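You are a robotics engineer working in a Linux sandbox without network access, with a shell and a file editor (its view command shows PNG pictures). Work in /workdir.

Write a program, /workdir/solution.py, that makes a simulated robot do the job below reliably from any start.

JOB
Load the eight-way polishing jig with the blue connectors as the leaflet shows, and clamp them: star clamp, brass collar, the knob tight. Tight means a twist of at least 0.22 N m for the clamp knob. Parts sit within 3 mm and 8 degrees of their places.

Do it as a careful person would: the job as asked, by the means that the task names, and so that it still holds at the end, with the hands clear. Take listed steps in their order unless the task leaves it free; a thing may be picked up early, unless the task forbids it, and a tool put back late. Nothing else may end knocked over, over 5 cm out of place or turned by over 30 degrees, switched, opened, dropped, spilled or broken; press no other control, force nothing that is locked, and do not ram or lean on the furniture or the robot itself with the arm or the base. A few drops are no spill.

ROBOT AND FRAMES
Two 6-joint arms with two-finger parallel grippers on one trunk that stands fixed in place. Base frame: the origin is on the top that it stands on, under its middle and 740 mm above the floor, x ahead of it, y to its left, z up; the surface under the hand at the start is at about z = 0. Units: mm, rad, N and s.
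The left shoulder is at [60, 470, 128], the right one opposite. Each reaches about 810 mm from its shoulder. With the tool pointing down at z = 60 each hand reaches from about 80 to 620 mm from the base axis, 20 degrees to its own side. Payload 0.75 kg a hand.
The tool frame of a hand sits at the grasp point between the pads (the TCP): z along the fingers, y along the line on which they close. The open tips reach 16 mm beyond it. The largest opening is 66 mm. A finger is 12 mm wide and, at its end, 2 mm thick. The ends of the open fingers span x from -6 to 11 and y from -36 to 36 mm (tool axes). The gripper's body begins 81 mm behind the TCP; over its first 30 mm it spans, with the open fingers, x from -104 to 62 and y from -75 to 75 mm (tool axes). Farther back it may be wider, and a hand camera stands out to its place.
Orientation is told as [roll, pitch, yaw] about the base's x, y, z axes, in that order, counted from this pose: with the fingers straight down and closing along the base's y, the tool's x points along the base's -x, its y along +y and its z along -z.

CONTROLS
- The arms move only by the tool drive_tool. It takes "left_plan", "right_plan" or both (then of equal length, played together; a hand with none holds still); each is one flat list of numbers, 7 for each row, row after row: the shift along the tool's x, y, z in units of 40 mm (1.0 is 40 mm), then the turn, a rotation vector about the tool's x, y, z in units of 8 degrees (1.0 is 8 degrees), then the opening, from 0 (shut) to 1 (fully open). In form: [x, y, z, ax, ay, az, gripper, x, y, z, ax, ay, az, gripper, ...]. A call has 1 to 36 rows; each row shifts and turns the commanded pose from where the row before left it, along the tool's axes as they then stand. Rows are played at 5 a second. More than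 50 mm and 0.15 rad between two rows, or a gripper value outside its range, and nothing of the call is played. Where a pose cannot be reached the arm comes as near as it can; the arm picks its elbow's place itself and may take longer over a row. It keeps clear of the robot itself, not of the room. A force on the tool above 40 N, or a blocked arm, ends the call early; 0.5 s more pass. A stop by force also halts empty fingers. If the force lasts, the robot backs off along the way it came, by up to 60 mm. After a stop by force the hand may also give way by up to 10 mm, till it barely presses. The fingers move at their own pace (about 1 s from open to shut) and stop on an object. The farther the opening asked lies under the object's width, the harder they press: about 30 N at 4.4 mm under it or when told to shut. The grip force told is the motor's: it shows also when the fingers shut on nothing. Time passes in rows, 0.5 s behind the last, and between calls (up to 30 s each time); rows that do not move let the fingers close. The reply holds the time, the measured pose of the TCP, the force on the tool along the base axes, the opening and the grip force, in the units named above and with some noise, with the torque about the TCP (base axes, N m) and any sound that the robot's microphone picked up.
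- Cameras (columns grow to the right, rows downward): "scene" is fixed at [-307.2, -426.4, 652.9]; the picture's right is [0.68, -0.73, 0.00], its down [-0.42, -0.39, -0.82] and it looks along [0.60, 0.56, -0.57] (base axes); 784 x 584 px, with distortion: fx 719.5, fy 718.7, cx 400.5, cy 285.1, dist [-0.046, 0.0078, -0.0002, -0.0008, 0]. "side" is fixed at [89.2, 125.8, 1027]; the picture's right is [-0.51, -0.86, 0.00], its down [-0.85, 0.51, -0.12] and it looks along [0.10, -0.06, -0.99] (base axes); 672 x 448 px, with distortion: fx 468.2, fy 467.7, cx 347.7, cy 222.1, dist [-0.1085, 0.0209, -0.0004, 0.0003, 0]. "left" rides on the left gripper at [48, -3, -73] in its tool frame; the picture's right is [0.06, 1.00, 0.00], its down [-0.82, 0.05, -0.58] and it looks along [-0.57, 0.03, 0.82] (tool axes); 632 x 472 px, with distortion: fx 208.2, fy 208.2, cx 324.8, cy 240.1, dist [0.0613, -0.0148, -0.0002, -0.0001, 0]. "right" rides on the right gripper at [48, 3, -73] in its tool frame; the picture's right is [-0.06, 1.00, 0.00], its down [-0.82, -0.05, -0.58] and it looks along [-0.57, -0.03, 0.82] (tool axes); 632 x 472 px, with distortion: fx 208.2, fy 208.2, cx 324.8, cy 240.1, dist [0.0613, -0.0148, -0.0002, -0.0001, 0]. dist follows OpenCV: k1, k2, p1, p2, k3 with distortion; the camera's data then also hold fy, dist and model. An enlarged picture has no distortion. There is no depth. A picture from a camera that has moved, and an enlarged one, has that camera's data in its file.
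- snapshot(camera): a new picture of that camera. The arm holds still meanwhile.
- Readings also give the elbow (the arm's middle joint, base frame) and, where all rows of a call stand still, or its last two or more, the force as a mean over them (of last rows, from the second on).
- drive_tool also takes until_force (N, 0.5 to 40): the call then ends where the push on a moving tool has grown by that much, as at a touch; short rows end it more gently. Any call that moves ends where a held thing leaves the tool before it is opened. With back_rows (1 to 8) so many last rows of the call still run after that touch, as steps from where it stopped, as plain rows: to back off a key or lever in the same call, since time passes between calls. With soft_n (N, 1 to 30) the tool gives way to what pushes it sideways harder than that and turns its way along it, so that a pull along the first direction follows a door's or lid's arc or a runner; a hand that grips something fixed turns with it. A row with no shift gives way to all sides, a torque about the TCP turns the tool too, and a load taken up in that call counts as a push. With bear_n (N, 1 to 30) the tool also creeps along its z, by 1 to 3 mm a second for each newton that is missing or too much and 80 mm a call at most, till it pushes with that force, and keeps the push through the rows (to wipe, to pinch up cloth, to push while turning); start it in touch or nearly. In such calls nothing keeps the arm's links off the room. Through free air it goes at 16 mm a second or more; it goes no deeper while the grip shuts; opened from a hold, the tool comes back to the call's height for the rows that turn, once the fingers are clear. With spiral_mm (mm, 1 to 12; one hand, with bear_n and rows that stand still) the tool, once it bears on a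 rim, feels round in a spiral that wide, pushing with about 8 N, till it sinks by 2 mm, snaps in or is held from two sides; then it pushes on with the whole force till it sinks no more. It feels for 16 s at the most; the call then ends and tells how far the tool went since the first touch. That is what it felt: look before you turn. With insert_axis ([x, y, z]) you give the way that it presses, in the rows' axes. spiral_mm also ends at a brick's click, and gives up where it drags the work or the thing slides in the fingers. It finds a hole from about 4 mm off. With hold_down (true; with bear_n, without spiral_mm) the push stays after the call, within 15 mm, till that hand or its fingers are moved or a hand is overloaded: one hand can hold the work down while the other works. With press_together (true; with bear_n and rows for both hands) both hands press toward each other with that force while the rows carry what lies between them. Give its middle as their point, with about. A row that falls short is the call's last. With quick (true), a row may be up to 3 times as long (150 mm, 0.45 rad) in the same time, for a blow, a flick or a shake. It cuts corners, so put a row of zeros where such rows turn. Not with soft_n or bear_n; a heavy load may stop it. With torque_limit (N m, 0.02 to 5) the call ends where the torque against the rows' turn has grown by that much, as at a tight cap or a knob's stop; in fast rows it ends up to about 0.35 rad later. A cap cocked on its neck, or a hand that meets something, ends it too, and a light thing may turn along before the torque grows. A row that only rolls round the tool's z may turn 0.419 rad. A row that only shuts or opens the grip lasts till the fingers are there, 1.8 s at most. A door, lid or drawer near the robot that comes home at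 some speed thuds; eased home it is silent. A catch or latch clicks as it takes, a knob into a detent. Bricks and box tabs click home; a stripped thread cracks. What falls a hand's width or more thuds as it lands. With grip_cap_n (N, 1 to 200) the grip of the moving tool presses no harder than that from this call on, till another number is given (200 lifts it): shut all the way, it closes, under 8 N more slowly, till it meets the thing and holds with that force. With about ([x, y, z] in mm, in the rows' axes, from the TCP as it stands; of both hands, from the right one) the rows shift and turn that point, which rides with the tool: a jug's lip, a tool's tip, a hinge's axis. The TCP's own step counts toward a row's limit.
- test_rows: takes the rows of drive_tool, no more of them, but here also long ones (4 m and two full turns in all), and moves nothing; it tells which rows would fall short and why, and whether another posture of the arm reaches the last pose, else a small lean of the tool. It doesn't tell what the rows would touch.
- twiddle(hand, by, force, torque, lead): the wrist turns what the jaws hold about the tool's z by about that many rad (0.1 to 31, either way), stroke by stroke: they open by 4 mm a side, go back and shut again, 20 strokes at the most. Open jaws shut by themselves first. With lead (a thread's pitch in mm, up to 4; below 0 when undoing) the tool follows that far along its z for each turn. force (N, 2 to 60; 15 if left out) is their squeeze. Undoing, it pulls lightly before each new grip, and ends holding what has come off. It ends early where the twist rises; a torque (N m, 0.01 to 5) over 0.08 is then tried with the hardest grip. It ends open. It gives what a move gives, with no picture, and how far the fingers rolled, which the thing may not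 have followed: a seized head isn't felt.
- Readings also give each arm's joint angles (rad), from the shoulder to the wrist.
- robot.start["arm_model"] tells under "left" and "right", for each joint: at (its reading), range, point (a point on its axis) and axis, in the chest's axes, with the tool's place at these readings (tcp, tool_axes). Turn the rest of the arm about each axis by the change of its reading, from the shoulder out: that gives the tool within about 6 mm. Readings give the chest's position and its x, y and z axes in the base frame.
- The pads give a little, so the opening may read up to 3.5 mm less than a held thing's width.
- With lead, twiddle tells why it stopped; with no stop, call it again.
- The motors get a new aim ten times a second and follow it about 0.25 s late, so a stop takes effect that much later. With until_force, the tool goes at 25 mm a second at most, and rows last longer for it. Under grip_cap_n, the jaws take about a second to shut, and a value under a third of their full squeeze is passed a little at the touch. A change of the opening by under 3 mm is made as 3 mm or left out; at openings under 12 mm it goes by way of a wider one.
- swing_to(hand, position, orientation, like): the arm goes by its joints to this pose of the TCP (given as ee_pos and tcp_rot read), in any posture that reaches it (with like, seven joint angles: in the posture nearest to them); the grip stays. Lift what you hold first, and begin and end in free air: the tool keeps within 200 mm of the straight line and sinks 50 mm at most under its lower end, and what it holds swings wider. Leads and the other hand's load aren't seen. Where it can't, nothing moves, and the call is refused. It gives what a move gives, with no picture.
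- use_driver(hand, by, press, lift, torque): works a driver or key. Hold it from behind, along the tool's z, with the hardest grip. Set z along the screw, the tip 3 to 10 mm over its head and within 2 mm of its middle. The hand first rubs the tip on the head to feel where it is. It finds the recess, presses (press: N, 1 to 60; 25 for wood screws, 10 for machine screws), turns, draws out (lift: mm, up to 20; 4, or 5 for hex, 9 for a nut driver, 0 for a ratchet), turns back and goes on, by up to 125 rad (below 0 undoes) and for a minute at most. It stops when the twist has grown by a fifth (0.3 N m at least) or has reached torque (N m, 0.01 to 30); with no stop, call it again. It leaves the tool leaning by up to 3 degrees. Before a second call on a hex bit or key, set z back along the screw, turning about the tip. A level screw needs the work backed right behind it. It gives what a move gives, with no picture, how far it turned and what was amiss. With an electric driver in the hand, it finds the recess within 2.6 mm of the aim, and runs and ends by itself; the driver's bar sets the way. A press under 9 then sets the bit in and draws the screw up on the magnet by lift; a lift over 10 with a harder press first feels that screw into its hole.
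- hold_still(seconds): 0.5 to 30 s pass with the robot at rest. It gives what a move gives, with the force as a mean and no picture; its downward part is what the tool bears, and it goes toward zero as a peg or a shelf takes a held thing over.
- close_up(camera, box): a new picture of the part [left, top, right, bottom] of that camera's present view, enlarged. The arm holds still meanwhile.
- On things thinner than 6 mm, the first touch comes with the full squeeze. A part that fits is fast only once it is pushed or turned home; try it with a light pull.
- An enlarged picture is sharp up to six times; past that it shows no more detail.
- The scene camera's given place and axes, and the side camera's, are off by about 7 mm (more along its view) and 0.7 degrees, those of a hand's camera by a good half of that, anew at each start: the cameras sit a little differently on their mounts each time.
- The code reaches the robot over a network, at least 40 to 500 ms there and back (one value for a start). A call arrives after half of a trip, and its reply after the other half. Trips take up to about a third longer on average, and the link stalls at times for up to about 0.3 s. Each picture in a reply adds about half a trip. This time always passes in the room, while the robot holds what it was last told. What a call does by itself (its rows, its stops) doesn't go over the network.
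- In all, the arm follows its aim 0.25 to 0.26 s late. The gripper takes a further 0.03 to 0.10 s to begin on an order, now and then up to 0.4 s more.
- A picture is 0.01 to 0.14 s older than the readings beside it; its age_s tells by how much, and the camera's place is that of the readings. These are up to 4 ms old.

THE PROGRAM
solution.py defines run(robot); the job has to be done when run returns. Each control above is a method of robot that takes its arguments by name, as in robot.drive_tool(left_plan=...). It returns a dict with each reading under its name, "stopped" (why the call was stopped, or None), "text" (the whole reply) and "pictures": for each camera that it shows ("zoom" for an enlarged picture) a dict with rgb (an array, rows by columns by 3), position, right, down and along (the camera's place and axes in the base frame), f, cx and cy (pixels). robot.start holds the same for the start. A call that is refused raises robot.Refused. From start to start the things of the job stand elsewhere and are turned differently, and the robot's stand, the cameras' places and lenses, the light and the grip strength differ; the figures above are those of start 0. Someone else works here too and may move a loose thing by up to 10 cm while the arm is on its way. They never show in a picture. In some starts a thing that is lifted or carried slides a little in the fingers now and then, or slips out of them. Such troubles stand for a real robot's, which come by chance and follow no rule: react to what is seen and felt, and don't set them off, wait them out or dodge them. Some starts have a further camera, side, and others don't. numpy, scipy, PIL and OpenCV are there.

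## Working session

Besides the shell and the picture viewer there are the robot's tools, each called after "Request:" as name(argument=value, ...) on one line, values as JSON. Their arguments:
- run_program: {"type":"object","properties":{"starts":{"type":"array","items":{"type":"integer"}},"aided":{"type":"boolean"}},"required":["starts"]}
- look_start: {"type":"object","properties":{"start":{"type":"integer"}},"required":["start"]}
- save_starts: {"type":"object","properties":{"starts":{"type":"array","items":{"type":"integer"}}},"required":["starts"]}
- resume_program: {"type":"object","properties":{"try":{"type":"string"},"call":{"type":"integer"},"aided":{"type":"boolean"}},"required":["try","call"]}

Start 0 reads:
t: 0.0
left_ee_pos: [356.4, 217.0, 225.1]
left_tcp_rot: [0.009, 0.012, -0.004]
left_force: [-1.1, 0.0, -0.1]
left_wrist_torque: [0.03, -0.01, 0.01]
left_gripper_width: 66.0
left_grip_force: 0.2
left_joint angles: [0.707, 0.112, 0.0, 1.442, 0.002, 1.604, 0.702]
left_elbow: [131.1, 409.9, 419.3]
right_ee_pos: [329.3, -125.9, 224.3]
right_tcp_rot: [-0.014, 0.009, 0.003]
right_force: [0.7, 0.1, 0.5]
right_wrist_torque: [-0.04, 0.04, -0.05]
right_gripper_width: 66.0
right_grip_force: 0.1
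right_joint angles: [0.908, 0.283, 0.0, 1.204, -0.002, 1.67, 0.902]
right_elbow: [147.0, -359.0, 398.9]
chest position: [-0.1, -0.0, 127.9]
chest axes: [[1.0, 0.0, 0.0], [0.0, 1.0, 0.0], [0.0, 0.0, 1.0]]
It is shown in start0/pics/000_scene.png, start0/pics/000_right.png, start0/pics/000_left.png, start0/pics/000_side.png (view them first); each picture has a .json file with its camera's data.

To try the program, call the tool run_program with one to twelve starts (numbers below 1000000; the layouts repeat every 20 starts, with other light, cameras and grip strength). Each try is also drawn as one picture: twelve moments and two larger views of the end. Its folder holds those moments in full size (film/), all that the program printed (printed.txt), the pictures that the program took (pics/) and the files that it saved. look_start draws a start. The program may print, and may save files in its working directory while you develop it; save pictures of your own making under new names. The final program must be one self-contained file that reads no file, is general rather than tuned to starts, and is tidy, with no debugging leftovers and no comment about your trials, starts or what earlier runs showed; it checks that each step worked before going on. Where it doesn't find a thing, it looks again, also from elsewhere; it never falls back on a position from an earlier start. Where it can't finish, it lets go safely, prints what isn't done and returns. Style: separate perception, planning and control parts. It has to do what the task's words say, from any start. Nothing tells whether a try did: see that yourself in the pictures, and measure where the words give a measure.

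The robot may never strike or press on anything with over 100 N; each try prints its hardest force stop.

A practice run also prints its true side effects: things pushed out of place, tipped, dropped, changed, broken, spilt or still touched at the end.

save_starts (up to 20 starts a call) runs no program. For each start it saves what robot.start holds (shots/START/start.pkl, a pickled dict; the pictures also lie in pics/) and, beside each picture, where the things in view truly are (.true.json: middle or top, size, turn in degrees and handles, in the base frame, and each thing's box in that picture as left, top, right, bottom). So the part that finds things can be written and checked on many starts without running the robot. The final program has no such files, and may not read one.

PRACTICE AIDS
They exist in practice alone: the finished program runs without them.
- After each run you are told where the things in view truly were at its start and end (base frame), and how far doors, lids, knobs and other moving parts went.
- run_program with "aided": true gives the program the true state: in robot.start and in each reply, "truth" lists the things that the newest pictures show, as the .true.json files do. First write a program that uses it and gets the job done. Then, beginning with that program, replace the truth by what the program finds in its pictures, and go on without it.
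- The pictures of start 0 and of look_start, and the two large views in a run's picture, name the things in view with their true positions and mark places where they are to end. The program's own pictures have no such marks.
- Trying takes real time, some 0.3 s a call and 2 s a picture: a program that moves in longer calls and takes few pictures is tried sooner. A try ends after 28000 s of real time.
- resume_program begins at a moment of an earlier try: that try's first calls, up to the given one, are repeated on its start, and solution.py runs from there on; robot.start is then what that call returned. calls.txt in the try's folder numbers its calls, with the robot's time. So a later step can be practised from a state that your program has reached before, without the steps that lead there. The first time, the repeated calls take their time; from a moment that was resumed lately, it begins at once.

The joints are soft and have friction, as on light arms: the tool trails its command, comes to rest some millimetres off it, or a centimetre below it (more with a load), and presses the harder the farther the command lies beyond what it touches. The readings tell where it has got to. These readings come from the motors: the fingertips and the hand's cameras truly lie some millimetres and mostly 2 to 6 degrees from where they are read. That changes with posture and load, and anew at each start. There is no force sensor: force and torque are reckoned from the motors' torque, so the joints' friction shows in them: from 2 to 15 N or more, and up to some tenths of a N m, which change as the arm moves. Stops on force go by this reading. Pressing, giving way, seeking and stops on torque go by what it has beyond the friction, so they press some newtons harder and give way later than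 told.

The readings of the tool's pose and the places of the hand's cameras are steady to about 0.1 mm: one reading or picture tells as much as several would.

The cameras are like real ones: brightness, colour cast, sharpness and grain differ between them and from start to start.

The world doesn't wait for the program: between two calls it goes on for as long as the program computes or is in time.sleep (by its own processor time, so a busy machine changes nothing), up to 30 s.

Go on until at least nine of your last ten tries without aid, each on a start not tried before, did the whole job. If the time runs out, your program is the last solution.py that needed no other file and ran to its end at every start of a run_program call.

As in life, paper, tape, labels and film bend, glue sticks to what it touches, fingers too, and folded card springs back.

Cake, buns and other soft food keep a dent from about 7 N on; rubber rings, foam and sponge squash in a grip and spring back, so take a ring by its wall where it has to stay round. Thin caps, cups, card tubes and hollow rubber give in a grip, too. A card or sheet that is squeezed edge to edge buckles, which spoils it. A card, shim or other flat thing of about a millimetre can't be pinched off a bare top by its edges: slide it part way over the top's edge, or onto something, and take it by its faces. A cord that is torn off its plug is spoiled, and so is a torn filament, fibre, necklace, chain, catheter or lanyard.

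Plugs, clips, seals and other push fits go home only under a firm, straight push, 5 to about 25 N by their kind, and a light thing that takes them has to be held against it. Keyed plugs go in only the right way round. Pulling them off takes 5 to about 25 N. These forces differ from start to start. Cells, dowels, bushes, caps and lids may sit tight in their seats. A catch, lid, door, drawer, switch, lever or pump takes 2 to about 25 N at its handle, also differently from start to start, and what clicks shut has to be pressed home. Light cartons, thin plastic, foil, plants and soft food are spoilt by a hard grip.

```bash
cd /workdir; ls -laR . | head -50; nproc; free -g; python3 -c "import cv2, numpy, scipy; print(cv2.__version__, numpy.__version__, scipy.__version__)"
```

```text
.:
total 16
drwxr-xr-x  4 agent agent 4096 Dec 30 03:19 .
drwxr-xr-x 22 root  root  4096 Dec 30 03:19 ..
drwxr-xr-x  2 agent agent 4096 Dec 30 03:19 pics
drwxr-xr-x  3 agent agent 4096 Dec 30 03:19 start0

./pics:
total 8
drwxr-xr-x 2 agent agent 4096 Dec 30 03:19 .
drwxr-xr-x 4 agent agent 4096 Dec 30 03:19 ..

./start0:
total 12
drwxr-xr-x 3 agent agent 4096 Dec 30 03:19 .
drwxr-xr-x 4 agent agent 4096 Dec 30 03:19 ..
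drwxr-xr-x 2 agent agent 4096 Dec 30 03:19 pics

./start0/pics:
total 2052
drwxr-xr-x 2 agent agent   4096 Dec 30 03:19 .
drwxr-xr-x 3 agent agent   4096 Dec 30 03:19 ..
-rw-r--r-- 1 agent agent    272 Jan  1  1970 000_left.json
-rw-r--r-- 1 agent agent 421629 Jan  1  1970 000_left.png
-rw-r--r-- 1 agent agent    276 Jan  1  1970 000_right.json
-rw-r--r-- 1 agent agent 430996 Jan  1  1970 000_right.png
-rw-r--r-- 1 agent agent    274 Jan  1  1970 000_scene.json
-rw-r--r-- 1 agent agent 767607 Jan  1  1970 000_scene.png
-rw-r--r-- 1 agent agent    275 Jan  1  1970 000_side.json
-rw-r--r-- 1 agent agent 450174 Jan  1  1970 000_side.png
2
               total        used        free      shared  buff/cache   available
Mem:               3           0           3           0           0           3
Swap:              0           0           0
4.12.0 2.3.5 1.16.1
```

View /workdir/start0/pics/000_scene.png

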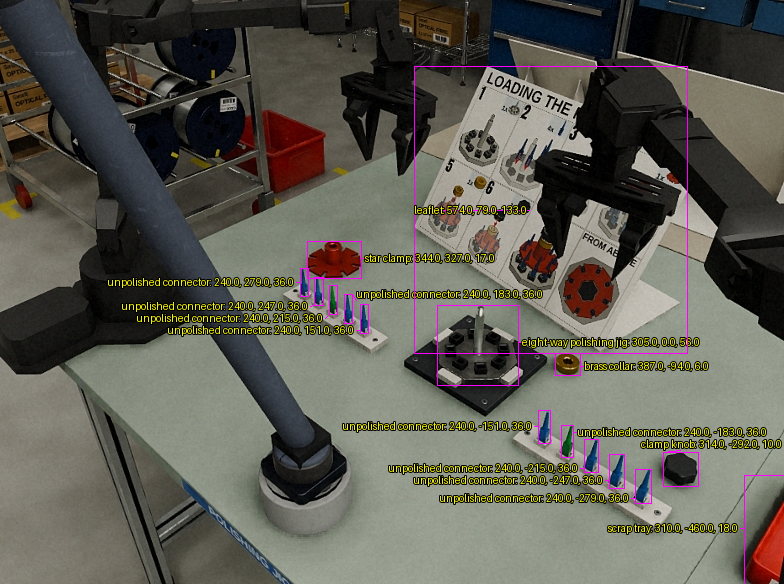

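View /workdir/start0/pics/000_right.png

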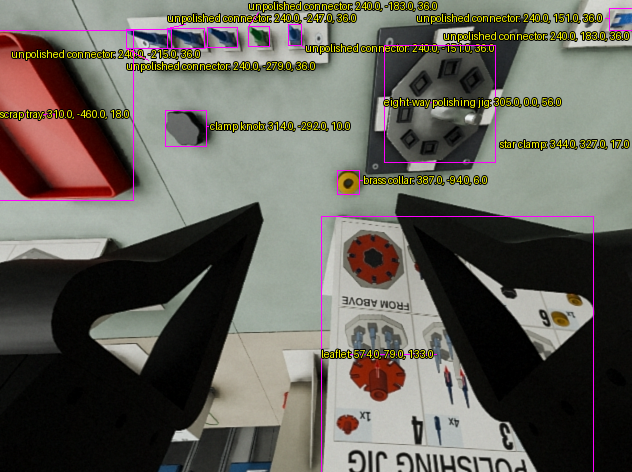

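View /workdir/start0/pics/000_left.png

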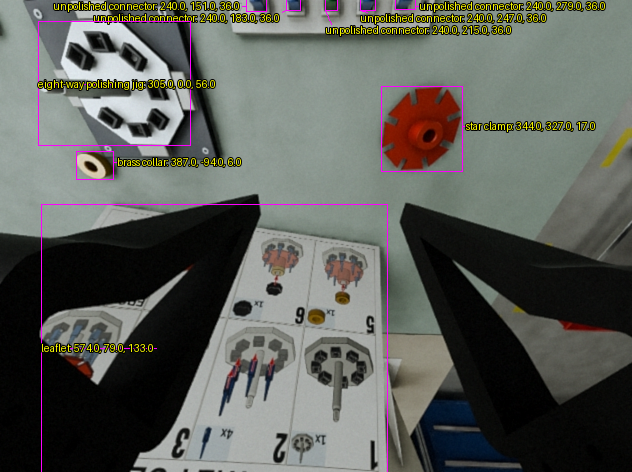

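View /workdir/start0/pics/000_side.png

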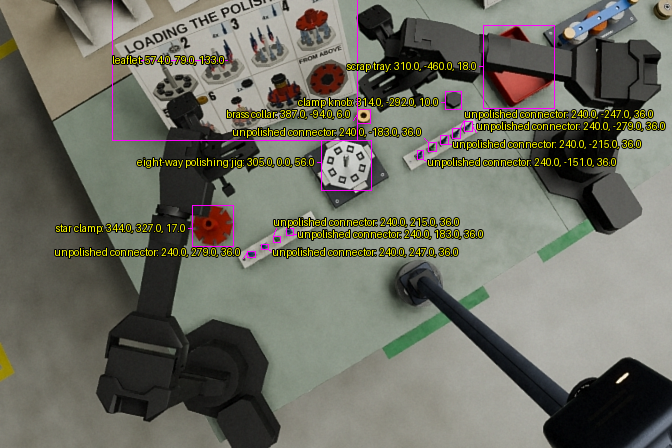

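Request:
save_starts(starts=[0,1,2,3,4,5,6,7,8,9,10,11,12,13,14,15,16,17,18,19])

```text
shots/0: start.pkl, pics/000_scene.true.json, pics/000_right.true.json, pics/000_left.true.json, pics/000_side.true.json
shots/1: start.pkl, pics/000_scene.true.json, pics/000_right.true.json, pics/000_left.true.json, pics/000_side.true.json
shots/2: start.pkl, pics/000_scene.true.json, pics/000_right.true.json, pics/000_left.true.json, pics/000_side.true.json
shots/3: start.pkl, pics/000_scene.true.json, pics/000_right.true.json, pics/000_left.true.json, pics/000_side.true.json
shots/4: start.pkl, pics/000_scene.true.json, pics/000_right.true.json, pics/000_left.true.json, pics/000_side.true.json
shots/5: start.pkl, pics/000_scene.true.json, pics/000_right.true.json, pics/000_left.true.json, pics/000_side.true.json
shots/6: start.pkl, pics/000_scene.true.json, pics/000_right.true.json, pics/000_left.true.json, pics/000_side.true.json
shots/7: start.pkl, pics/000_scene.true.json, pics/000_right.true.json, pics/000_left.true.json, pics/000_side.true.json
shots/8: start.pkl, pics/000_scene.true.json, pics/000_right.true.json, pics/000_left.true.json, pics/000_side.true.json
shots/9: start.pkl, pics/000_scene.true.json, pics/000_right.true.json, pics/000_left.true.json, pics/000_side.true.json
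shots/10: start.pkl, pics/000_scene.true.json, pics/000_right.true.json, pics/000_left.true.json, pics/000_side.true.json
shots/11: start.pkl, pics/000_scene.true.json, pics/000_right.true.json, pics/000_left.true.json, pics/000_side.true.json
shots/12: start.pkl, pics/000_scene.true.json, pics/000_right.true.json, pics/000_left.true.json, pics/000_side.true.json
shots/13: start.pkl, pics/000_scene.true.json, pics/000_right.true.json, pics/000_left.true.json, pics/000_side.true.json
shots/14: start.pkl, pics/000_scene.true.json, pics/000_right.true.json, pics/000_left.true.json, pics/000_side.true.json
shots/15: start.pkl, pics/000_scene.true.json, pics/000_right.true.json, pics/000_left.true.json, pics/000_side.true.json
shots/16: start.pkl, pics/000_scene.true.json, pics/000_right.true.json, pics/000_left.true.json, pics/000_side.true.json
shots/17: start.pkl, pics/000_scene.true.json, pics/000_right.true.json, pics/000_left.true.json, pics/000_side.true.json
shots/18: start.pkl, pics/000_scene.true.json, pics/000_right.true.json, pics/000_left.true.json, pics/000_side.true.json
shots/19: start.pkl, pics/000_scene.true.json, pics/000_right.true.json, pics/000_left.true.json, pics/000_side.true.json
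```

```bash
cd /workdir; cat start0/pics/*.json; ls -R shots | head -40
```

```text
{"position": [309.3, 213.7, 298.8], "right": [-0.056, 0.9984, 0.01], "down": [0.8236, 0.0406, 0.5657], "along": [0.5644, 0.0399, -0.8245], "f": 208.2, "cx": 324.8, "cy": 240.1, "fy": 208.2, "dist": [0.0613, -0.0148, -0.0002, -0.0001, 0], "model": "radial", "age_s": 0.027}{"position": [282.1, -122.3, 298.5], "right": [0.0559, 0.9984, -0.0137], "down": [0.822, -0.0383, 0.5682], "along": [0.5667, -0.043, -0.8228], "f": 208.2, "cx": 324.8, "cy": 240.1, "fy": 208.2, "dist": [0.0613, -0.0148, -0.0002, -0.0001, 0], "model": "radial", "age_s": 0.053}{"position": [-307.2, -426.4, 652.9], "right": [0.6806, -0.7326, 0.0], "down": [-0.4161, -0.3865, -0.8231], "along": [0.603, 0.5602, -0.5679], "f": 719.5, "cx": 400.5, "cy": 285.1, "fy": 718.7, "dist": [-0.046, 0.0078, -0.0002, -0.0008, 0], "model": "radial", "age_s": 0.03}{"position": [89.2, 125.8, 1027.0], "right": [-0.5147, -0.8574, 0.0], "down": [-0.8517, 0.5113, -0.1152], "along": [0.0987, -0.0593, -0.9933], "f": 468.2, "cx": 347.7, "cy": 222.1, "fy": 467.7, "dist": [-0.1085, 0.0209, -0.0004, 0.0003, 0], "model": "radial", "age_s": 0.032}shots:
0
1
10
11
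12
13
14
15
16
17
18
19
2
3
4
5
6
7
8
9

shots/0:
pics
start.pkl

shots/0/pics:
000_left.json
000_left.png
000_left.true.json
000_right.json
000_right.png
000_right.true.json
000_scene.json
000_scene.png
000_scene.true.json
000_side.json
000_side.png
000_side.true.json
```

```bash
cd /workdir; cat shots/0/pics/000_scene.true.json; echo; python3 -c "
import pickle,pprint
d=pickle.load(open('shots/0/start.pkl','rb'))
for k,v in d.items():
    if k=='pictures':
        for c,p in v.items(): print(c,{a:(b if a!='rgb' else b.shape) for a,b in p.items()})
    else: print(k,':',v)
"
```

```text
{"time_s": 0.0, "things": [{"name": "unpolished connector", "centre": [240.0, 279.0, 36.0], "size": [9.0, 7.0, 52.0], "yaw": -90.0, "tilt": 0, "foot_top_z": [10.0, 62.0], "box": [300, 268, 308, 296]}, {"name": "unpolished connector", "centre": [240.0, 247.0, 36.0], "size": [9.0, 7.0, 52.0], "yaw": -90.0, "tilt": 0, "foot_top_z": [10.0, 62.0], "box": [314, 277, 323, 305]}, {"name": "unpolished connector", "centre": [240.0, 183.0, 36.0], "size": [9.0, 7.0, 52.0], "yaw": -90.0, "tilt": 0, "foot_top_z": [10.0, 62.0], "box": [344, 294, 352, 323]}, {"name": "unpolished connector", "centre": [240.0, 151.0, 36.0], "size": [9.0, 7.0, 52.0], "yaw": -90.0, "tilt": 0, "foot_top_z": [10.0, 62.0], "box": [360, 304, 368, 333]}, {"name": "unpolished connector", "centre": [240.0, -151.0, 36.0], "size": [9.0, 7.0, 52.0], "yaw": -90.0, "tilt": 0, "foot_top_z": [10.0, 62.0], "box": [538, 410, 550, 443]}, {"name": "unpolished connector", "centre": [240.0, -215.0, 36.0], "size": [9.0, 7.0, 52.0], "yaw": -90.0, "tilt": 0, "foot_top_z": [10.0, 62.0], "box": [584, 439, 598, 472]}, {"name": "unpolished connector", "centre": [240.0, -247.0, 36.0], "size": [9.0, 7.0, 52.0], "yaw": -90.0, "tilt": 0, "foot_top_z":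 [10.0, 62.0], "box": [609, 454, 624, 488]}, {"name": "unpolished connector", "centre": [240.0, -279.0, 36.0], "size": [9.0, 7.0, 52.0], "yaw": -90.0, "tilt": 0, "foot_top_z": [10.0, 62.0], "box": [635, 469, 651, 503]}, {"name": "star clamp", "centre": [344.0, 327.0, 17.0], "size": [92.0, 92.0, 34.0], "yaw": 115.0, "tilt": 0, "foot_top_z": [0.0, 34.0], "box": [307, 241, 361, 278]}, {"name": "brass collar", "centre": [387.0, -94.0, 6.0], "size": [32.0, 30.0, 12.0], "yaw": -49.0, "tilt": 0, "foot_top_z": [0.0, 12.0], "box": [555, 353, 580, 375]}, {"name": "clamp knob", "centre": [314.0, -292.0, 10.0], "size": [37.0, 37.0, 20.0], "yaw": 58.0, "tilt": 0, "foot_top_z": [0.0, 20.0], "box": [663, 452, 698, 486]}, {"name": "unpolished connector", "centre": [240.0, -183.0, 36.0], "size": [9.0, 7.0, 52.0], "yaw": -90.0, "tilt": 0, "foot_top_z": [10.0, 62.0], "box": [561, 425, 573, 457]}, {"name": "unpolished connector", "centre": [240.0, 215.0, 36.0], "size": [9.0, 7.0, 52.0], "yaw": -90.0, "tilt": 0, "foot_top_z": [10.0, 62.0], "box": [329, 285, 337, 314]}, {"name": "eight-way polishing jig", "centre": [305.0, 0.0, 56.0], "size": [104.0, 104.0, 88.0], "yaw": -90.0, "tilt": 0, "foot_top_z": [12.0, 100.0], "box": [437, 305, 518, 385]}, {"name": "leaflet", "centre": [574.0, 79.0, 133.0], "size": [420.0, 193.0, 265.0], "yaw": -100.0, "tilt": 0, "foot_top_z": [0.0, 265.0], "box": [414, 66, 687, 353]}, {"name": "scrap tray", "centre": [310.0, -460.0, 18.0], "size": [120.0, 160.0, 35.0], "yaw": -90.0, "tilt": 0, "foot_top_z": [0.0, 35.0], "box": [744, 475, 799, 587]}]}
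stopped : None
text : t: 0.0
left_ee_pos: [356.4, 217.0, 225.1]
left_tcp_rot: [0.009, 0.012, -0.004]
left_force: [-1.1, 0.0, -0.1]
left_wrist_torque: [0.03, -0.01, 0.01]
left_gripper_width: 66.0
left_grip_force: 0.2
left_joint angles: [0.707, 0.112, 0.0, 1.442, 0.002, 1.604, 0.702]
left_elbow: [131.1, 409.9, 419.3]
right_ee_pos: [329.3, -125.9, 224.3]
right_tcp_rot: [-0.014, 0.009, 0.003]
right_force: [0.7, 0.1, 0.5]
right_wrist_torque: [-0.04, 0.04, -0.05]
right_gripper_width: 66.0
right_grip_force: 0.1
right_joint angles: [0.908, 0.283, 0.0, 1.204, -0.002, 1.67, 0.902]
right_elbow: [147.0, -359.0, 398.9]
chest position: [-0.1, -0.0, 127.9]
chest axes: [[1.0, 0.0, 0.0], [0.0, 1.0, 0.0], [0.0, 0.0, 1.0]]
t : 0.0
left_ee_pos : [356.4, 217.0, 225.1]
left_tcp_rot : [0.009, 0.012, -0.004]
left_force : [-1.1, 0.0, -0.1]
left_wrist_torque : [0.03, -0.01, 0.01]
left_gripper_width : 66.0
left_grip_force : 0.2
left_joint angles : [0.707, 0.112, 0.0, 1.442, 0.002, 1.604, 0.702]
left_elbow : [131.1, 409.9, 419.3]
right_ee_pos : [329.3, -125.9, 224.3]
right_tcp_rot : [-0.014, 0.009, 0.003]
right_force : [0.7, 0.1, 0.5]
right_wrist_torque : [-0.04, 0.04, -0.05]
right_gripper_width : 66.0
right_grip_force : 0.1
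right_joint angles : [0.908, 0.283, 0.0, 1.204, -0.002, 1.67, 0.902]
right_elbow : [147.0, -359.0, 398.9]
chest position : [-0.1, -0.0, 127.9]
chest axes : [[1.0, 0.0, 0.0], [0.0, 1.0, 0.0], [0.0, 0.0, 1.0]]
scene {'position': array([-307.2, -426.4,  652.9]), 'right': array([ 0.6806, -0.7326,  0.    ]), 'down': array([-0.4161, -0.3865, -0.8231]), 'along': array([ 0.603 ,  0.5602, -0.5679]), 'f': 719.5, 'cx': 400.5, 'cy': 285.1, 'fy': 718.7, 'dist': array([-0.046 ,  0.0078, -0.0002, -0.0008,  0.    ]), 'model': 'radial', 'age_s': 0.03, 'rgb': (584, 784, 3)}
right {'position': array([ 282.1, -122.3,  298.5]), 'right': array([ 0.0559,  0.9984, -0.0137]), 'down': array([ 0.822 , -0.0383,  0.5682]), 'along': array([ 0.5667, -0.043 , -0.8228]), 'f': 208.2, 'cx': 324.8, 'cy': 240.1, 'fy': 208.2, 'dist': array([ 0.0613, -0.0148, -0.0002, -0.0001,  0.    ]), 'model': 'radial', 'age_s': 0.053, 'rgb': (472, 632, 3)}
left {'position': array([309.3, 213.7, 298.8]), 'right': array([-0.056 ,  0.9984,  0.01  ]), 'down': array([0.8236, 0.0406, 0.5657]), 'along': array([ 0.5644,  0.0399, -0.8245]), 'f': 208.2, 'cx': 324.8, 'cy': 240.1, 'fy': 208.2, 'dist': array([ 0.0613, -0.0148, -0.0002, -0.0001,  0.    ]), 'model': 'radial', 'age_s': 0.027, 'rgb': (472, 632, 3)}
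side {'position': array([  89.2,  125.8, 1027. ]), 'right': array([-0.5147, -0.8574,  0.    ]), 'down': array([-0.8517,  0.5113, -0.1152]), 'along': array([ 0.0987, -0.0593, -0.9933]), 'f': 468.2, 'cx': 347.7, 'cy': 222.1, 'fy': 467.7, 'dist': array([-0.1085,  0.0209, -0.0004,  0.0003,  0.    ]), 'model': 'radial', 'age_s': 0.032, 'rgb': (448, 672, 3)}
arm_model : {'left': {'at': [0.70633, 0.11205, 0.00017, 1.44094, 0.00105, 1.60378, 0.7025], 'range': [[-3.05433, 3.05433], [-1.81514, 1.22173], [0.0, 0.0], [0.03491, 3.10669], [-3.05433, 3.05433], [-1.8326, 2.19911], [-3.05433, 3.05433]], 'point': [[60.0, 470.0, -48.0], [60.0, 470.0, 0.0], [60.0, 470.0, 0.0], [130.5, 409.8, 291.5], [282.7, 280.0, 295.1], [358.7, 215.1, 296.8], [357.4, 216.1, 192.1]], 'axis': [[0.0, 0.0, -1.0], [0.6491, 0.7607, 0.0], [0.0, 0.0, 0.0], [0.6491, 0.7607, 0.0], [-0.7606, 0.649, -0.0178], [0.6491, 0.7607, -0.0011], [0.0123, -0.009, 0.9999]], 'slides': [False, False, False, False, False, False, False], 'tcp': [356.3, 216.9, 97.1], 'tool_axes': [[-0.9999, 0.0031, 0.0116], [0.0032, 1.0, 0.009], [-0.0115, 0.009, -0.9999]]}, 'right': {'at': [0.90757, 0.28362, 0.0, 1.2048, -0.00087, 1.66958, 0.90234], 'range': [[-3.05433, 3.05433], [-1.81514, 1.22173], [0.0, 0.0], [0.03491, 3.10669], [-3.05433, 3.05433], [-1.8326, 2.19911], [-3.05433, 3.05433]], 'point': [[60.0, -470.0, -48.0], [60.0, -470.0, 0.0], [60.0, -470.0, 0.0], [146.9, -358.8, 271.4], [269.6, -201.7, 287.8], [331.0, -123.2, 296.1], [330.0, -124.6, 191.3]], 'axis': [[0.0, 0.0, 1.0], [-0.788, 0.6157, 0.0], [0.0, 0.0, 0.0], [-0.788, 0.6157, 0.0], [0.6136, 0.7853, 0.0823], [-0.7879, 0.6157, -0.0009], [-0.0094, -0.0136, -0.9999]], 'slides': [False, False, False, False, False, False, False], 'tcp': [329.2, -125.9, 96.3], 'tool_axes': [[-1.0, -0.0042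, 0.0087], [-0.0043, 0.9999, -0.0135], [-0.0086, -0.0135, -0.9999]]}}
```

```bash
cd /workdir; python3 -c "
import json,glob,pickle
for s in range(20):
    T={}
    for f in glob.glob(f'shots/{s}/pics/*.true.json'):
        for t in json.load(open(f))['things']:
            T[(t['name'],tuple(t['centre']))]=t
    d=pickle.load(open(f'shots/{s}/start.pkl','rb'))
    print('START',s,list(d['pictures']),d['left_ee_pos'],d['right_ee_pos'],d['chest position'], d['pictures']['scene']['position'], d['arm_model']['left']['point'][1])
    print('  conns',[(k[1][:2],v['yaw']) for k,v in T.items() if 'connector' in k[0]])
    print('  ',[(k[0],k[1],v['size'],v['yaw']) for k,v in T.items() if 'connector' not in k[0]])
"
python3 -c "
from PIL import Image
for j in range(2):
    W=Image.new('RGB',(1960,584*3//2*1),'white')
    W=Image.new('RGB',(588*3,438*4),'white')
    for i in range(10):
        W.paste(Image.open(f'shots/{j*10+i}/pics/000_scene.png').resize((588,438)),((i%3)*588,(i//3)*438))
    W.save(f'pics/scenes{j}.png')
"
```

```text
START 0 ['scene', 'right', 'left', 'side'] [356.4, 217.0, 225.1] [329.3, -125.9, 224.3] [-0.1, -0.0, 127.9] [-307.2 -426.4  652.9] [60.0, 470.0, 0.0]
  conns [((240.0, 279.0), -90.0), ((240.0, 247.0), -90.0), ((240.0, 183.0), -90.0), ((240.0, 151.0), -90.0), ((240.0, -151.0), -90.0), ((240.0, -215.0), -90.0), ((240.0, -247.0), -90.0), ((240.0, -279.0), -90.0), ((240.0, -183.0), -90.0), ((240.0, 215.0), -90.0)]
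   [('star clamp', (344.0, 327.0, 17.0), [92.0, 92.0, 34.0], 115.0), ('brass collar', (387.0, -94.0, 6.0), [32.0, 30.0, 12.0], -49.0), ('clamp knob', (314.0, -292.0, 10.0), [37.0, 37.0, 20.0], 58.0), ('eight-way polishing jig', (305.0, 0.0, 56.0), [104.0, 104.0, 88.0], -90.0), ('leaflet', (574.0, 79.0, 133.0), [420.0, 193.0, 265.0], -100.0), ('scrap tray', (310.0, -460.0, 18.0), [120.0, 160.0, 35.0], -90.0)]
START 1 ['scene', 'right', 'left', 'side'] [343.0, 238.5, 264.4] [347.8, -61.9, 223.2] [0.1, 0.0, 128.0] [-419.5 -578.1 1114.6] [60.0, 470.0, 0.0]
  conns [((190.0, 279.0), -90.0), ((190.0, 247.0), -90.0), ((190.0, 183.0), -90.0), ((190.0, 151.0), -90.0), ((190.0, -151.0), -90.0), ((190.0, -215.0), -90.0), ((190.0, -247.0), -90.0), ((190.0, -279.0), -90.0), ((190.0, -183.0), -90.0), ((190.0, 215.0), -90.0)]
   [('star clamp', (44.0, 319.0, 17.0), [92.0, 92.0, 34.0], 122.0), ('brass collar', (263.0, -235.0, 6.0), [32.0, 30.0, 12.0], -140.0), ('clamp knob', (309.0, -172.0, 10.0), [37.0, 37.0, 20.0], -51.0), ('leaflet', (538.0, -72.0, 133.0), [420.0, 193.0, 265.0], -96.0), ('eight-way polishing jig', (255.0, 0.0, 56.0), [104.0, 104.0, 88.0], -90.0)]
START 2 ['scene', 'right', 'left', 'side'] [290.3, 203.0, 315.6] [351.2, -37.1, 223.6] [0.1, 0.1, 127.9] [1062.4 -153.3  919.6] [60.0, 470.0, 0.0]
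  conns [((240.0, 329.0), -90.0), ((240.0, 297.0), -90.0), ((240.0, 233.0), -90.0), ((240.0, 201.0), -90.0), ((240.0, -101.0), -90.0), ((240.0, -165.0), -90.0), ((240.0, -197.0), -90.0), ((240.0, -229.0), -90.0), ((240.0, -133.0), -90.0), ((240.0, 265.0), -90.0)]
   [('star clamp', (131.0, 131.0, 17.0), [92.0, 92.0, 34.0], -113.0), ('brass collar', (408.0, -153.0, 6.0), [32.0, 30.0, 12.0], -77.0), ('clamp knob', (370.0, -95.0, 10.0), [37.0, 37.0, 20.0], 3.0), ('eight-way polishing jig', (305.0, 50.0, 56.0), [104.0, 104.0, 88.0], -90.0), ('leaflet', (583.0, 14.0, 133.0), [420.0, 193.0, 265.0], -95.0), ('scrap tray', (310.0, -410.0, 18.0), [120.0, 160.0, 35.0], -90.0)]
START 3 ['scene', 'right', 'left', 'side'] [369.9, 366.7, 290.1] [288.0, -20.1, 223.5] [-0.0, 0.0, 128.0] [ 710.2 -283.7  741.5] [60.0, 470.0, 0.0]
  conns [((190.0, 379.0), -90.0), ((190.0, 347.0), -90.0), ((190.0, 283.0), -90.0), ((190.0, 251.0), -90.0), ((190.0, -51.0), -90.0), ((190.0, -115.0), -90.0), ((190.0, -147.0), -90.0), ((190.0, -179.0), -90.0), ((190.0, -83.0), -90.0), ((190.0, 315.0), -90.0)]
   [('star clamp', (315.0, 236.0, 17.0), [92.0, 92.0, 34.0], -152.0), ('brass collar', (63.0, -189.0, 6.0), [32.0, 30.0, 12.0], -80.0), ('clamp knob', (347.0, -131.0, 10.0), [37.0, 37.0, 20.0], 103.0), ('eight-way polishing jig', (255.0, 100.0, 56.0), [104.0, 104.0, 88.0], -90.0), ('leaflet', (551.0, 86.0, 133.0), [420.0, 193.0, 265.0], -91.0), ('scrap tray', (260.0, -360.0, 18.0), [120.0, 160.0, 35.0], -90.0)]
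START 4 ['scene', 'right', 'left', 'side'] [311.7, 279.1, 327.8] [395.7, -470.6, 203.5] [0.0, 0.0, 128.1] [ -47.5 -531.3  931.1] [60.0, 470.0, 0.0]
  conns [((190.0, 379.0), -90.0), ((190.0, 347.0), -90.0), ((190.0, 283.0), -90.0), ((190.0, 251.0), -90.0), ((190.0, -51.0), -90.0), ((190.0, -115.0), -90.0), ((190.0, -147.0), -90.0), ((190.0, -179.0), -90.0)]
   [('star clamp', (275.0, 268.0, 17.0), [92.0, 92.0, 34.0], -153.0), ('brass collar', (390.0, 264.0, 6.0), [32.0, 30.0, 12.0], 69.0), ('clamp knob', (281.0, -144.0, 10.0), [37.0, 37.0, 20.0], -17.0), ('brass thumb nut', (255.0, -500.0, 53.0), [28.0, 28.0, 15.0], -90.0), ('leaflet', (519.0, -600.0, 133.0), [420.0, 193.0, 265.0], -90.0), ('guide pulley', (255.0, -542.0, 23.0), [48.0, 47.0, 22.0], -90.0), ('bridge bar', (255.0, -600.0, 41.0), [228.0, 24.0, 10.0], -90.0), ('scrap tray', (260.0, -360.0, 18.0), [120.0, 160.0, 35.0], -90.0)]
START 5 ['scene', 'right', 'left', 'side'] [357.1, 447.2, 257.9] [395.5, -470.3, 203.5] [-0.1, -0.1, 128.0] [194.  727.2 864.9] [60.0, 470.0, 0.0]
  conns [((240.0, 429.0), -90.0), ((240.0, 397.0), -90.0), ((240.0, 333.0), -90.0), ((240.0, 301.0), -90.0), ((240.0, -1.0), -90.0), ((240.0, -65.0), -90.0), ((240.0, -97.0), -90.0), ((240.0, -129.0), -90.0)]
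   [('star clamp', (108.0, 135.0, 17.0), [92.0, 92.0, 34.0], 39.0), ('brass collar', (325.0, -167.0, 6.0), [32.0, 30.0, 12.0], -162.0), ('clamp knob', (164.0, 22.0, 10.0), [37.0, 37.0, 20.0], -100.0), ('brass thumb nut', (305.0, -450.0, 53.0), [28.0, 28.0, 15.0], -90.0), ('guide pulley', (305.0, -492.0, 23.0), [48.0, 47.0, 22.0], -90.0), ('bridge bar', (305.0, -550.0, 41.0), [228.0, 24.0, 10.0], -90.0), ('capstan roller', (305.0, -550.0, 23.0), [52.0, 51.0, 22.0], -90.0), ('leaflet', (569.0, -550.0, 133.0), [420.0, 193.0, 265.0], -90.0)]
START 6 ['scene', 'right', 'left', 'side'] [324.9, 385.4, 326.0] [395.3, -469.9, 203.4] [-0.1, 0.0, 128.0] [ 111.9 -659.1  900.5] [60.0, 470.0, 0.0]
  conns [((240.0, 429.0), -90.0), ((240.0, 397.0), -90.0), ((240.0, 333.0), -90.0), ((240.0, 301.0), -90.0), ((240.0, -1.0), -90.0), ((240.0, -65.0), -90.0), ((240.0, -97.0), -90.0), ((240.0, -129.0), -90.0)]
   [('star clamp', (72.0, 196.0, 17.0), [92.0, 92.0, 34.0], -42.0), ('brass collar', (112.0, -129.0, 6.0), [32.0, 30.0, 12.0], 76.0), ('clamp knob', (170.0, 74.0, 10.0), [37.0, 37.0, 20.0], 160.0), ('brass thumb nut', (305.0, -450.0, 53.0), [28.0, 28.0, 15.0], -90.0), ('bridge bar', (305.0, -550.0, 41.0), [228.0, 24.0, 10.0], -90.0), ('guide pulley', (305.0, -492.0, 23.0), [48.0, 47.0, 22.0], -90.0), ('capstan roller', (305.0, -550.0, 23.0), [52.0, 51.0, 22.0], -90.0), ('leaflet', (569.0, -550.0, 133.0), [420.0, 193.0, 265.0], -90.0)]
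START 7 ['scene', 'right', 'left', 'side'] [319.0, 270.7, 286.1] [345.9, -68.9, 223.9] [0.0, -0.1, 128.2] [-62.2 439.4 846.1] [60.0, 470.0, 0.0]
  conns [((240.0, 329.0), -90.0), ((240.0, 297.0), -90.0), ((240.0, 233.0), -90.0), ((240.0, 201.0), -90.0), ((240.0, -101.0), -90.0), ((240.0, -165.0), -90.0), ((240.0, -197.0), -90.0), ((240.0, -229.0), -90.0), ((240.0, -133.0), -90.0), ((240.0, 265.0), -90.0)]
   [('star clamp', (341.0, 292.0, 17.0), [92.0, 92.0, 34.0], 173.0), ('brass collar', (350.0, -155.0, 6.0), [32.0, 30.0, 12.0], -94.0), ('clamp knob', (165.0, -99.0, 10.0), [37.0, 37.0, 20.0], 18.0), ('eight-way polishing jig', (305.0, 50.0, 56.0), [104.0, 104.0, 88.0], -90.0), ('leaflet', (535.0, 146.0, 133.0), [420.0, 193.0, 265.0], -83.0), ('scrap tray', (310.0, -410.0, 18.0), [120.0, 160.0, 35.0], -90.0)]
START 8 ['scene', 'right', 'left', 'side'] [354.7, 344.9, 277.0] [288.6, -8.0, 223.1] [0.1, -0.1, 128.2] [ 820.6 -261.8  627. ] [60.0, 470.0, 0.0]
  conns [((240.0, 329.0), -90.0), ((240.0, 297.0), -90.0), ((240.0, 233.0), -90.0), ((240.0, 201.0), -90.0), ((240.0, -101.0), -90.0), ((240.0, -165.0), -90.0), ((240.0, -197.0), -90.0), ((240.0, -229.0), -90.0), ((240.0, -133.0), -90.0), ((240.0, 265.0), -90.0)]
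   [('star clamp', (118.0, 237.0, 17.0), [92.0, 92.0, 34.0], -164.0), ('brass collar', (330.0, -211.0, 6.0), [32.0, 30.0, 12.0], 138.0), ('clamp knob', (166.0, 80.0, 10.0), [37.0, 37.0, 20.0], 171.0), ('eight-way polishing jig', (305.0, 50.0, 56.0), [104.0, 104.0, 88.0], -90.0), ('leaflet', (577.0, 12.0, 133.0), [420.0, 193.0, 265.0], -102.0)]
START 9 ['scene', 'right', 'left', 'side'] [293.8, 353.1, 287.2] [395.2, -469.2, 203.5] [0.2, 0.0, 128.0] [ -63.4 -615.7  874.6] [60.0, 470.0, 0.0]
  conns [((240.0, 429.0), -90.0), ((240.0, 397.0), -90.0), ((240.0, 333.0), -90.0), ((240.0, 301.0), -90.0), ((240.0, -1.0), -90.0), ((240.0, -65.0), -90.0), ((240.0, -97.0), -90.0), ((240.0, -129.0), -90.0)]
   [('star clamp', (342.0, 455.0, 17.0), [92.0, 92.0, 34.0], -9.0), ('brass collar', (151.0, 133.0, 6.0), [32.0, 30.0, 12.0], 10.0), ('clamp knob', (113.0, 16.0, 10.0), [37.0, 37.0, 20.0], -23.0), ('brass thumb nut', (305.0, -450.0, 53.0), [28.0, 28.0, 15.0], -90.0), ('bridge bar', (305.0, -550.0, 41.0), [228.0, 24.0, 10.0], -90.0), ('guide pulley', (305.0, -492.0, 23.0), [48.0, 47.0, 22.0], -90.0), ('capstan roller', (305.0, -550.0, 23.0), [52.0, 51.0, 22.0], -90.0), ('leaflet', (569.0, -550.0, 133.0), [420.0, 193.0, 265.0], -90.0)]
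START 10 ['scene', 'right', 'left', 'side'] [315.7, 157.0, 225.0] [321.9, -145.0, 224.9] [-0.2, 0.1, 128.1] [-274.2 -617.5  632.2] [60.0, 470.0, 0.0]
  conns [((240.0, 279.0), -90.0), ((240.0, 247.0), -90.0), ((240.0, 183.0), -90.0), ((240.0, 151.0), -90.0), ((240.0, -151.0), -90.0), ((240.0, -215.0), -90.0), ((240.0, -247.0), -90.0), ((240.0, -279.0), -90.0), ((240.0, -183.0), -90.0), ((240.0, 215.0), -90.0)]
   [('star clamp', (84.0, 140.0, 17.0), [92.0, 92.0, 34.0], 174.0), ('brass collar', (315.0, -97.0, 6.0), [32.0, 30.0, 12.0], -153.0), ('clamp knob', (401.0, -157.0, 10.0), [37.0, 37.0, 20.0], -161.0), ('eight-way polishing jig', (305.0, 0.0, 56.0), [104.0, 104.0, 88.0], -90.0), ('leaflet', (596.0, 112.0, 133.0), [420.0, 193.0, 265.0], -97.0), ('scrap tray', (310.0, -460.0, 18.0), [120.0, 160.0, 35.0], -90.0)]
START 11 ['scene', 'right', 'left', 'side'] [446.8, 391.7, 224.9] [285.4, -42.4, 269.9] [0.2, -0.2, 128.0] [-241.8  737.9 1082. ] [60.0, 470.0, 0.0]
  conns [((240.0, 279.0), -90.0), ((240.0, 247.0), -90.0), ((240.0, 183.0), -90.0), ((240.0, 151.0), -90.0), ((240.0, -151.0), -90.0), ((240.0, -215.0), -90.0), ((240.0, -247.0), -90.0), ((240.0, -279.0), -90.0), ((240.0, -183.0), -90.0), ((240.0, 215.0), -90.0)]
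   [('star clamp', (128.0, 235.0, 17.0), [92.0, 92.0, 34.0], 54.0), ('brass collar', (418.0, 23.0, 6.0), [32.0, 30.0, 12.0], -42.0), ('clamp knob', (353.0, 107.0, 10.0), [37.0, 37.0, 20.0], -43.0), ('eight-way polishing jig', (305.0, 0.0, 56.0), [104.0, 104.0, 88.0], -90.0), ('leaflet', (595.0, 8.0, 133.0), [420.0, 193.0, 265.0], -100.0)]
START 12 ['scene', 'right', 'left', 'side'] [313.4, 162.1, 225.3] [330.3, -125.0, 269.1] [0.1, -0.0, 128.0] [-332.1 -743.6 1026.7] [60.0, 470.0, 0.0]
  conns [((190.0, 279.0), -90.0), ((190.0, 247.0), -90.0), ((190.0, 183.0), -90.0), ((190.0, 151.0), -90.0), ((190.0, -151.0), -90.0), ((190.0, -215.0), -90.0), ((190.0, -247.0), -90.0), ((190.0, -279.0), -90.0), ((190.0, 215.0), -90.0), ((190.0, -183.0), -90.0)]
   [('star clamp', (310.0, 268.0, 17.0), [92.0, 92.0, 34.0], 127.0), ('brass collar', (137.0, 67.0, 6.0), [32.0, 30.0, 12.0], 46.0), ('clamp knob', (119.0, -346.0, 10.0), [37.0, 37.0, 20.0], 179.0), ('leaflet', (503.0, -40.0, 133.0), [420.0, 193.0, 265.0], -86.0), ('eight-way polishing jig', (255.0, 0.0, 56.0), [104.0, 104.0, 88.0], -90.0), ('scrap tray', (260.0, -460.0, 18.0), [120.0, 160.0, 35.0], -90.0)]
START 13 ['scene', 'right', 'left', 'side'] [340.1, 242.9, 248.0] [346.9, -65.4, 223.2] [0.1, 0.0, 128.1] [-124.7 -456.5  743.8] [60.0, 470.0, 0.0]
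  conns [((240.0, 329.0), -90.0), ((240.0, 297.0), -90.0), ((240.0, 233.0), -90.0), ((240.0, 201.0), -90.0), ((240.0, -101.0), -90.0), ((240.0, -165.0), -90.0), ((240.0, -197.0), -90.0), ((240.0, -229.0), -90.0), ((240.0, -133.0), -90.0), ((240.0, 265.0), -90.0)]
   [('star clamp', (325.0, 225.0, 17.0), [92.0, 92.0, 34.0], 101.0), ('brass collar', (183.0, -51.0, 6.0), [32.0, 30.0, 12.0], -88.0), ('clamp knob', (43.0, -207.0, 10.0), [37.0, 37.0, 20.0], 40.0), ('leaflet', (506.0, 176.0, 133.0), [420.0, 193.0, 265.0], -86.0), ('eight-way polishing jig', (305.0, 50.0, 56.0), [104.0, 104.0, 88.0], -90.0), ('scrap tray', (310.0, -410.0, 18.0), [120.0, 160.0, 35.0], -90.0)]
START 14 ['scene', 'right', 'left', 'side'] [348.1, 330.1, 263.0] [288.5, -19.2, 223.8] [-0.0, 0.1, 128.1] [871.9  99.5 729.9] [60.0, 470.0, 0.0]
  conns [((240.0, 329.0), -90.0), ((240.0, 297.0), -90.0), ((240.0, 233.0), -90.0), ((240.0, 201.0), -90.0), ((240.0, -101.0), -90.0), ((240.0, -165.0), -90.0), ((240.0, -197.0), -90.0), ((240.0, -229.0), -90.0), ((240.0, -133.0), -90.0), ((240.0, 265.0), -90.0)]
   [('star clamp', (69.0, 314.0, 17.0), [92.0, 92.0, 34.0], 158.0), ('brass collar', (142.0, -170.0, 6.0), [32.0, 30.0, 12.0], 86.0), ('clamp knob', (453.0, -24.0, 10.0), [37.0, 37.0, 20.0], 11.0), ('eight-way polishing jig', (305.0, 50.0, 56.0), [104.0, 104.0, 88.0], -90.0), ('leaflet', (607.0, -16.0, 133.0), [420.0, 193.0, 265.0], -94.0), ('scrap tray', (310.0, -410.0, 18.0), [120.0, 160.0, 35.0], -90.0)]
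START 15 ['scene', 'right', 'left', 'side'] [295.4, 296.7, 331.2] [350.9, -41.6, 222.9] [-0.0, -0.0, 127.9] [-289.2 -425.4  619.7] [60.0, 470.0, 0.0]
  conns [((240.0, 329.0), -90.0), ((240.0, 297.0), -90.0), ((240.0, 233.0), -90.0), ((240.0, 201.0), -90.0), ((240.0, -101.0), -90.0), ((240.0, -165.0), -90.0), ((240.0, -197.0), -90.0), ((240.0, -229.0), -90.0), ((240.0, -133.0), -90.0), ((240.0, 265.0), -90.0)]
   [('star clamp', (349.0, 352.0, 17.0), [92.0, 92.0, 34.0], -17.0), ('brass collar', (424.0, -215.0, 6.0), [32.0, 30.0, 12.0], 23.0), ('clamp knob', (136.0, -12.0, 10.0), [37.0, 37.0, 20.0], 71.0), ('eight-way polishing jig', (305.0, 50.0, 56.0), [104.0, 104.0, 88.0], -90.0), ('leaflet', (553.0, 106.0, 133.0), [420.0, 193.0, 265.0], -97.0), ('scrap tray', (310.0, -410.0, 18.0), [120.0, 160.0, 35.0], -90.0)]
START 16 ['scene', 'right', 'left', 'side'] [288.1, 205.2, 298.4] [348.4, -55.2, 223.5] [-0.0, 0.2, 127.9] [-175.3 -360.   781.5] [60.0, 470.0, 0.0]
  conns [((240.0, 329.0), -90.0), ((240.0, 297.0), -90.0), ((240.0, 233.0), -90.0), ((240.0, 201.0), -90.0), ((240.0, -101.0), -90.0), ((240.0, -165.0), -90.0), ((240.0, -197.0), -90.0), ((240.0, -229.0), -90.0), ((240.0, -133.0), -90.0), ((240.0, 265.0), -90.0)]
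   [('star clamp', (362.0, 207.0, 17.0), [92.0, 92.0, 34.0], -67.0), ('brass collar', (374.0, -66.0, 6.0), [32.0, 30.0, 12.0], 94.0), ('clamp knob', (305.0, -95.0, 10.0), [37.0, 37.0, 20.0], 26.0), ('eight-way polishing jig', (305.0, 50.0, 56.0), [104.0, 104.0, 88.0], -90.0), ('leaflet', (599.0, 17.0, 133.0), [420.0, 193.0, 265.0], -101.0), ('scrap tray', (310.0, -410.0, 18.0), [120.0, 160.0, 35.0], -90.0)]
START 17 ['scene', 'right', 'left', 'side'] [279.7, 216.8, 295.8] [283.9, -51.9, 257.9] [0.0, -0.2, 128.1] [ -595.6 -1023.6  1078.1] [60.0, 470.0, 0.0]
  conns [((240.0, 329.0), -90.0), ((240.0, 297.0), -90.0), ((240.0, 233.0), -90.0), ((240.0, 201.0), -90.0), ((240.0, -101.0), -90.0), ((240.0, -165.0), -90.0), ((240.0, -197.0), -90.0), ((240.0, -229.0), -90.0), ((240.0, -133.0), -90.0), ((240.0, 265.0), -90.0)]
   [('star clamp', (153.0, 35.0, 17.0), [92.0, 92.0, 34.0], -67.0), ('brass collar', (346.0, -59.0, 6.0), [32.0, 30.0, 12.0], -70.0), ('clamp knob', (402.0, 23.0, 10.0), [37.0, 37.0, 20.0], -63.0), ('eight-way polishing jig', (305.0, 50.0, 56.0), [104.0, 104.0, 88.0], -90.0), ('leaflet', (568.0, 158.0, 133.0), [420.0, 193.0, 265.0], -93.0), ('scrap tray', (310.0, -410.0, 18.0), [120.0, 160.0, 35.0], -90.0)]
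START 18 ['scene', 'right', 'left', 'side'] [276.4, 221.3, 314.9] [338.2, -100.2, 223.9] [0.0, -0.1, 128.1] [-275.   596.4  593.7] [60.0, 470.0, 0.0]
  conns [((240.0, 329.0), -90.0), ((240.0, 297.0), -90.0), ((240.0, 233.0), -90.0), ((240.0, 201.0), -90.0), ((240.0, -101.0), -90.0), ((240.0, -165.0), -90.0), ((240.0, -197.0), -90.0), ((240.0, -229.0), -90.0), ((240.0, -133.0), -90.0), ((240.0, 265.0), -90.0)]
   [('star clamp', (353.0, 293.0, 17.0), [92.0, 92.0, 34.0], 58.0), ('brass collar', (357.0, 182.0, 6.0), [32.0, 30.0, 12.0], 122.0), ('clamp knob', (398.0, -180.0, 10.0), [37.0, 37.0, 20.0], -166.0), ('eight-way polishing jig', (305.0, 50.0, 56.0), [104.0, 104.0, 88.0], -90.0), ('leaflet', (537.0, 78.0, 133.0), [420.0, 193.0, 265.0], -88.0), ('scrap tray', (310.0, -410.0, 18.0), [120.0, 160.0, 35.0], -90.0)]
START 19 ['scene', 'right', 'left', 'side'] [353.3, 222.2, 224.9] [279.7, -69.4, 253.3] [0.2, 0.1, 128.0] [1063.1 -184.   965.8] [60.0, 470.0, 0.0]
  conns [((190.0, 329.0), -90.0), ((190.0, 297.0), -90.0), ((190.0, 233.0), -90.0), ((190.0, 201.0), -90.0), ((190.0, -101.0), -90.0), ((190.0, -165.0), -90.0), ((190.0, -197.0), -90.0), ((190.0, -229.0), -90.0), ((190.0, -133.0), -90.0), ((190.0, 265.0), -90.0)]
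   [('star clamp', (293.0, 225.0, 17.0), [92.0, 92.0, 34.0], -157.0), ('brass collar', (405.0, 137.0, 6.0), [32.0, 30.0, 12.0], 115.0), ('clamp knob', (348.0, -107.0, 10.0), [37.0, 37.0, 20.0], 70.0), ('eight-way polishing jig', (255.0, 50.0, 56.0), [104.0, 104.0, 88.0], -90.0), ('leaflet', (558.0, 41.0, 133.0), [420.0, 193.0, 265.0], -91.0), ('scrap tray', (260.0, -410.0, 18.0), [120.0, 160.0, 35.0], -90.0)]
```

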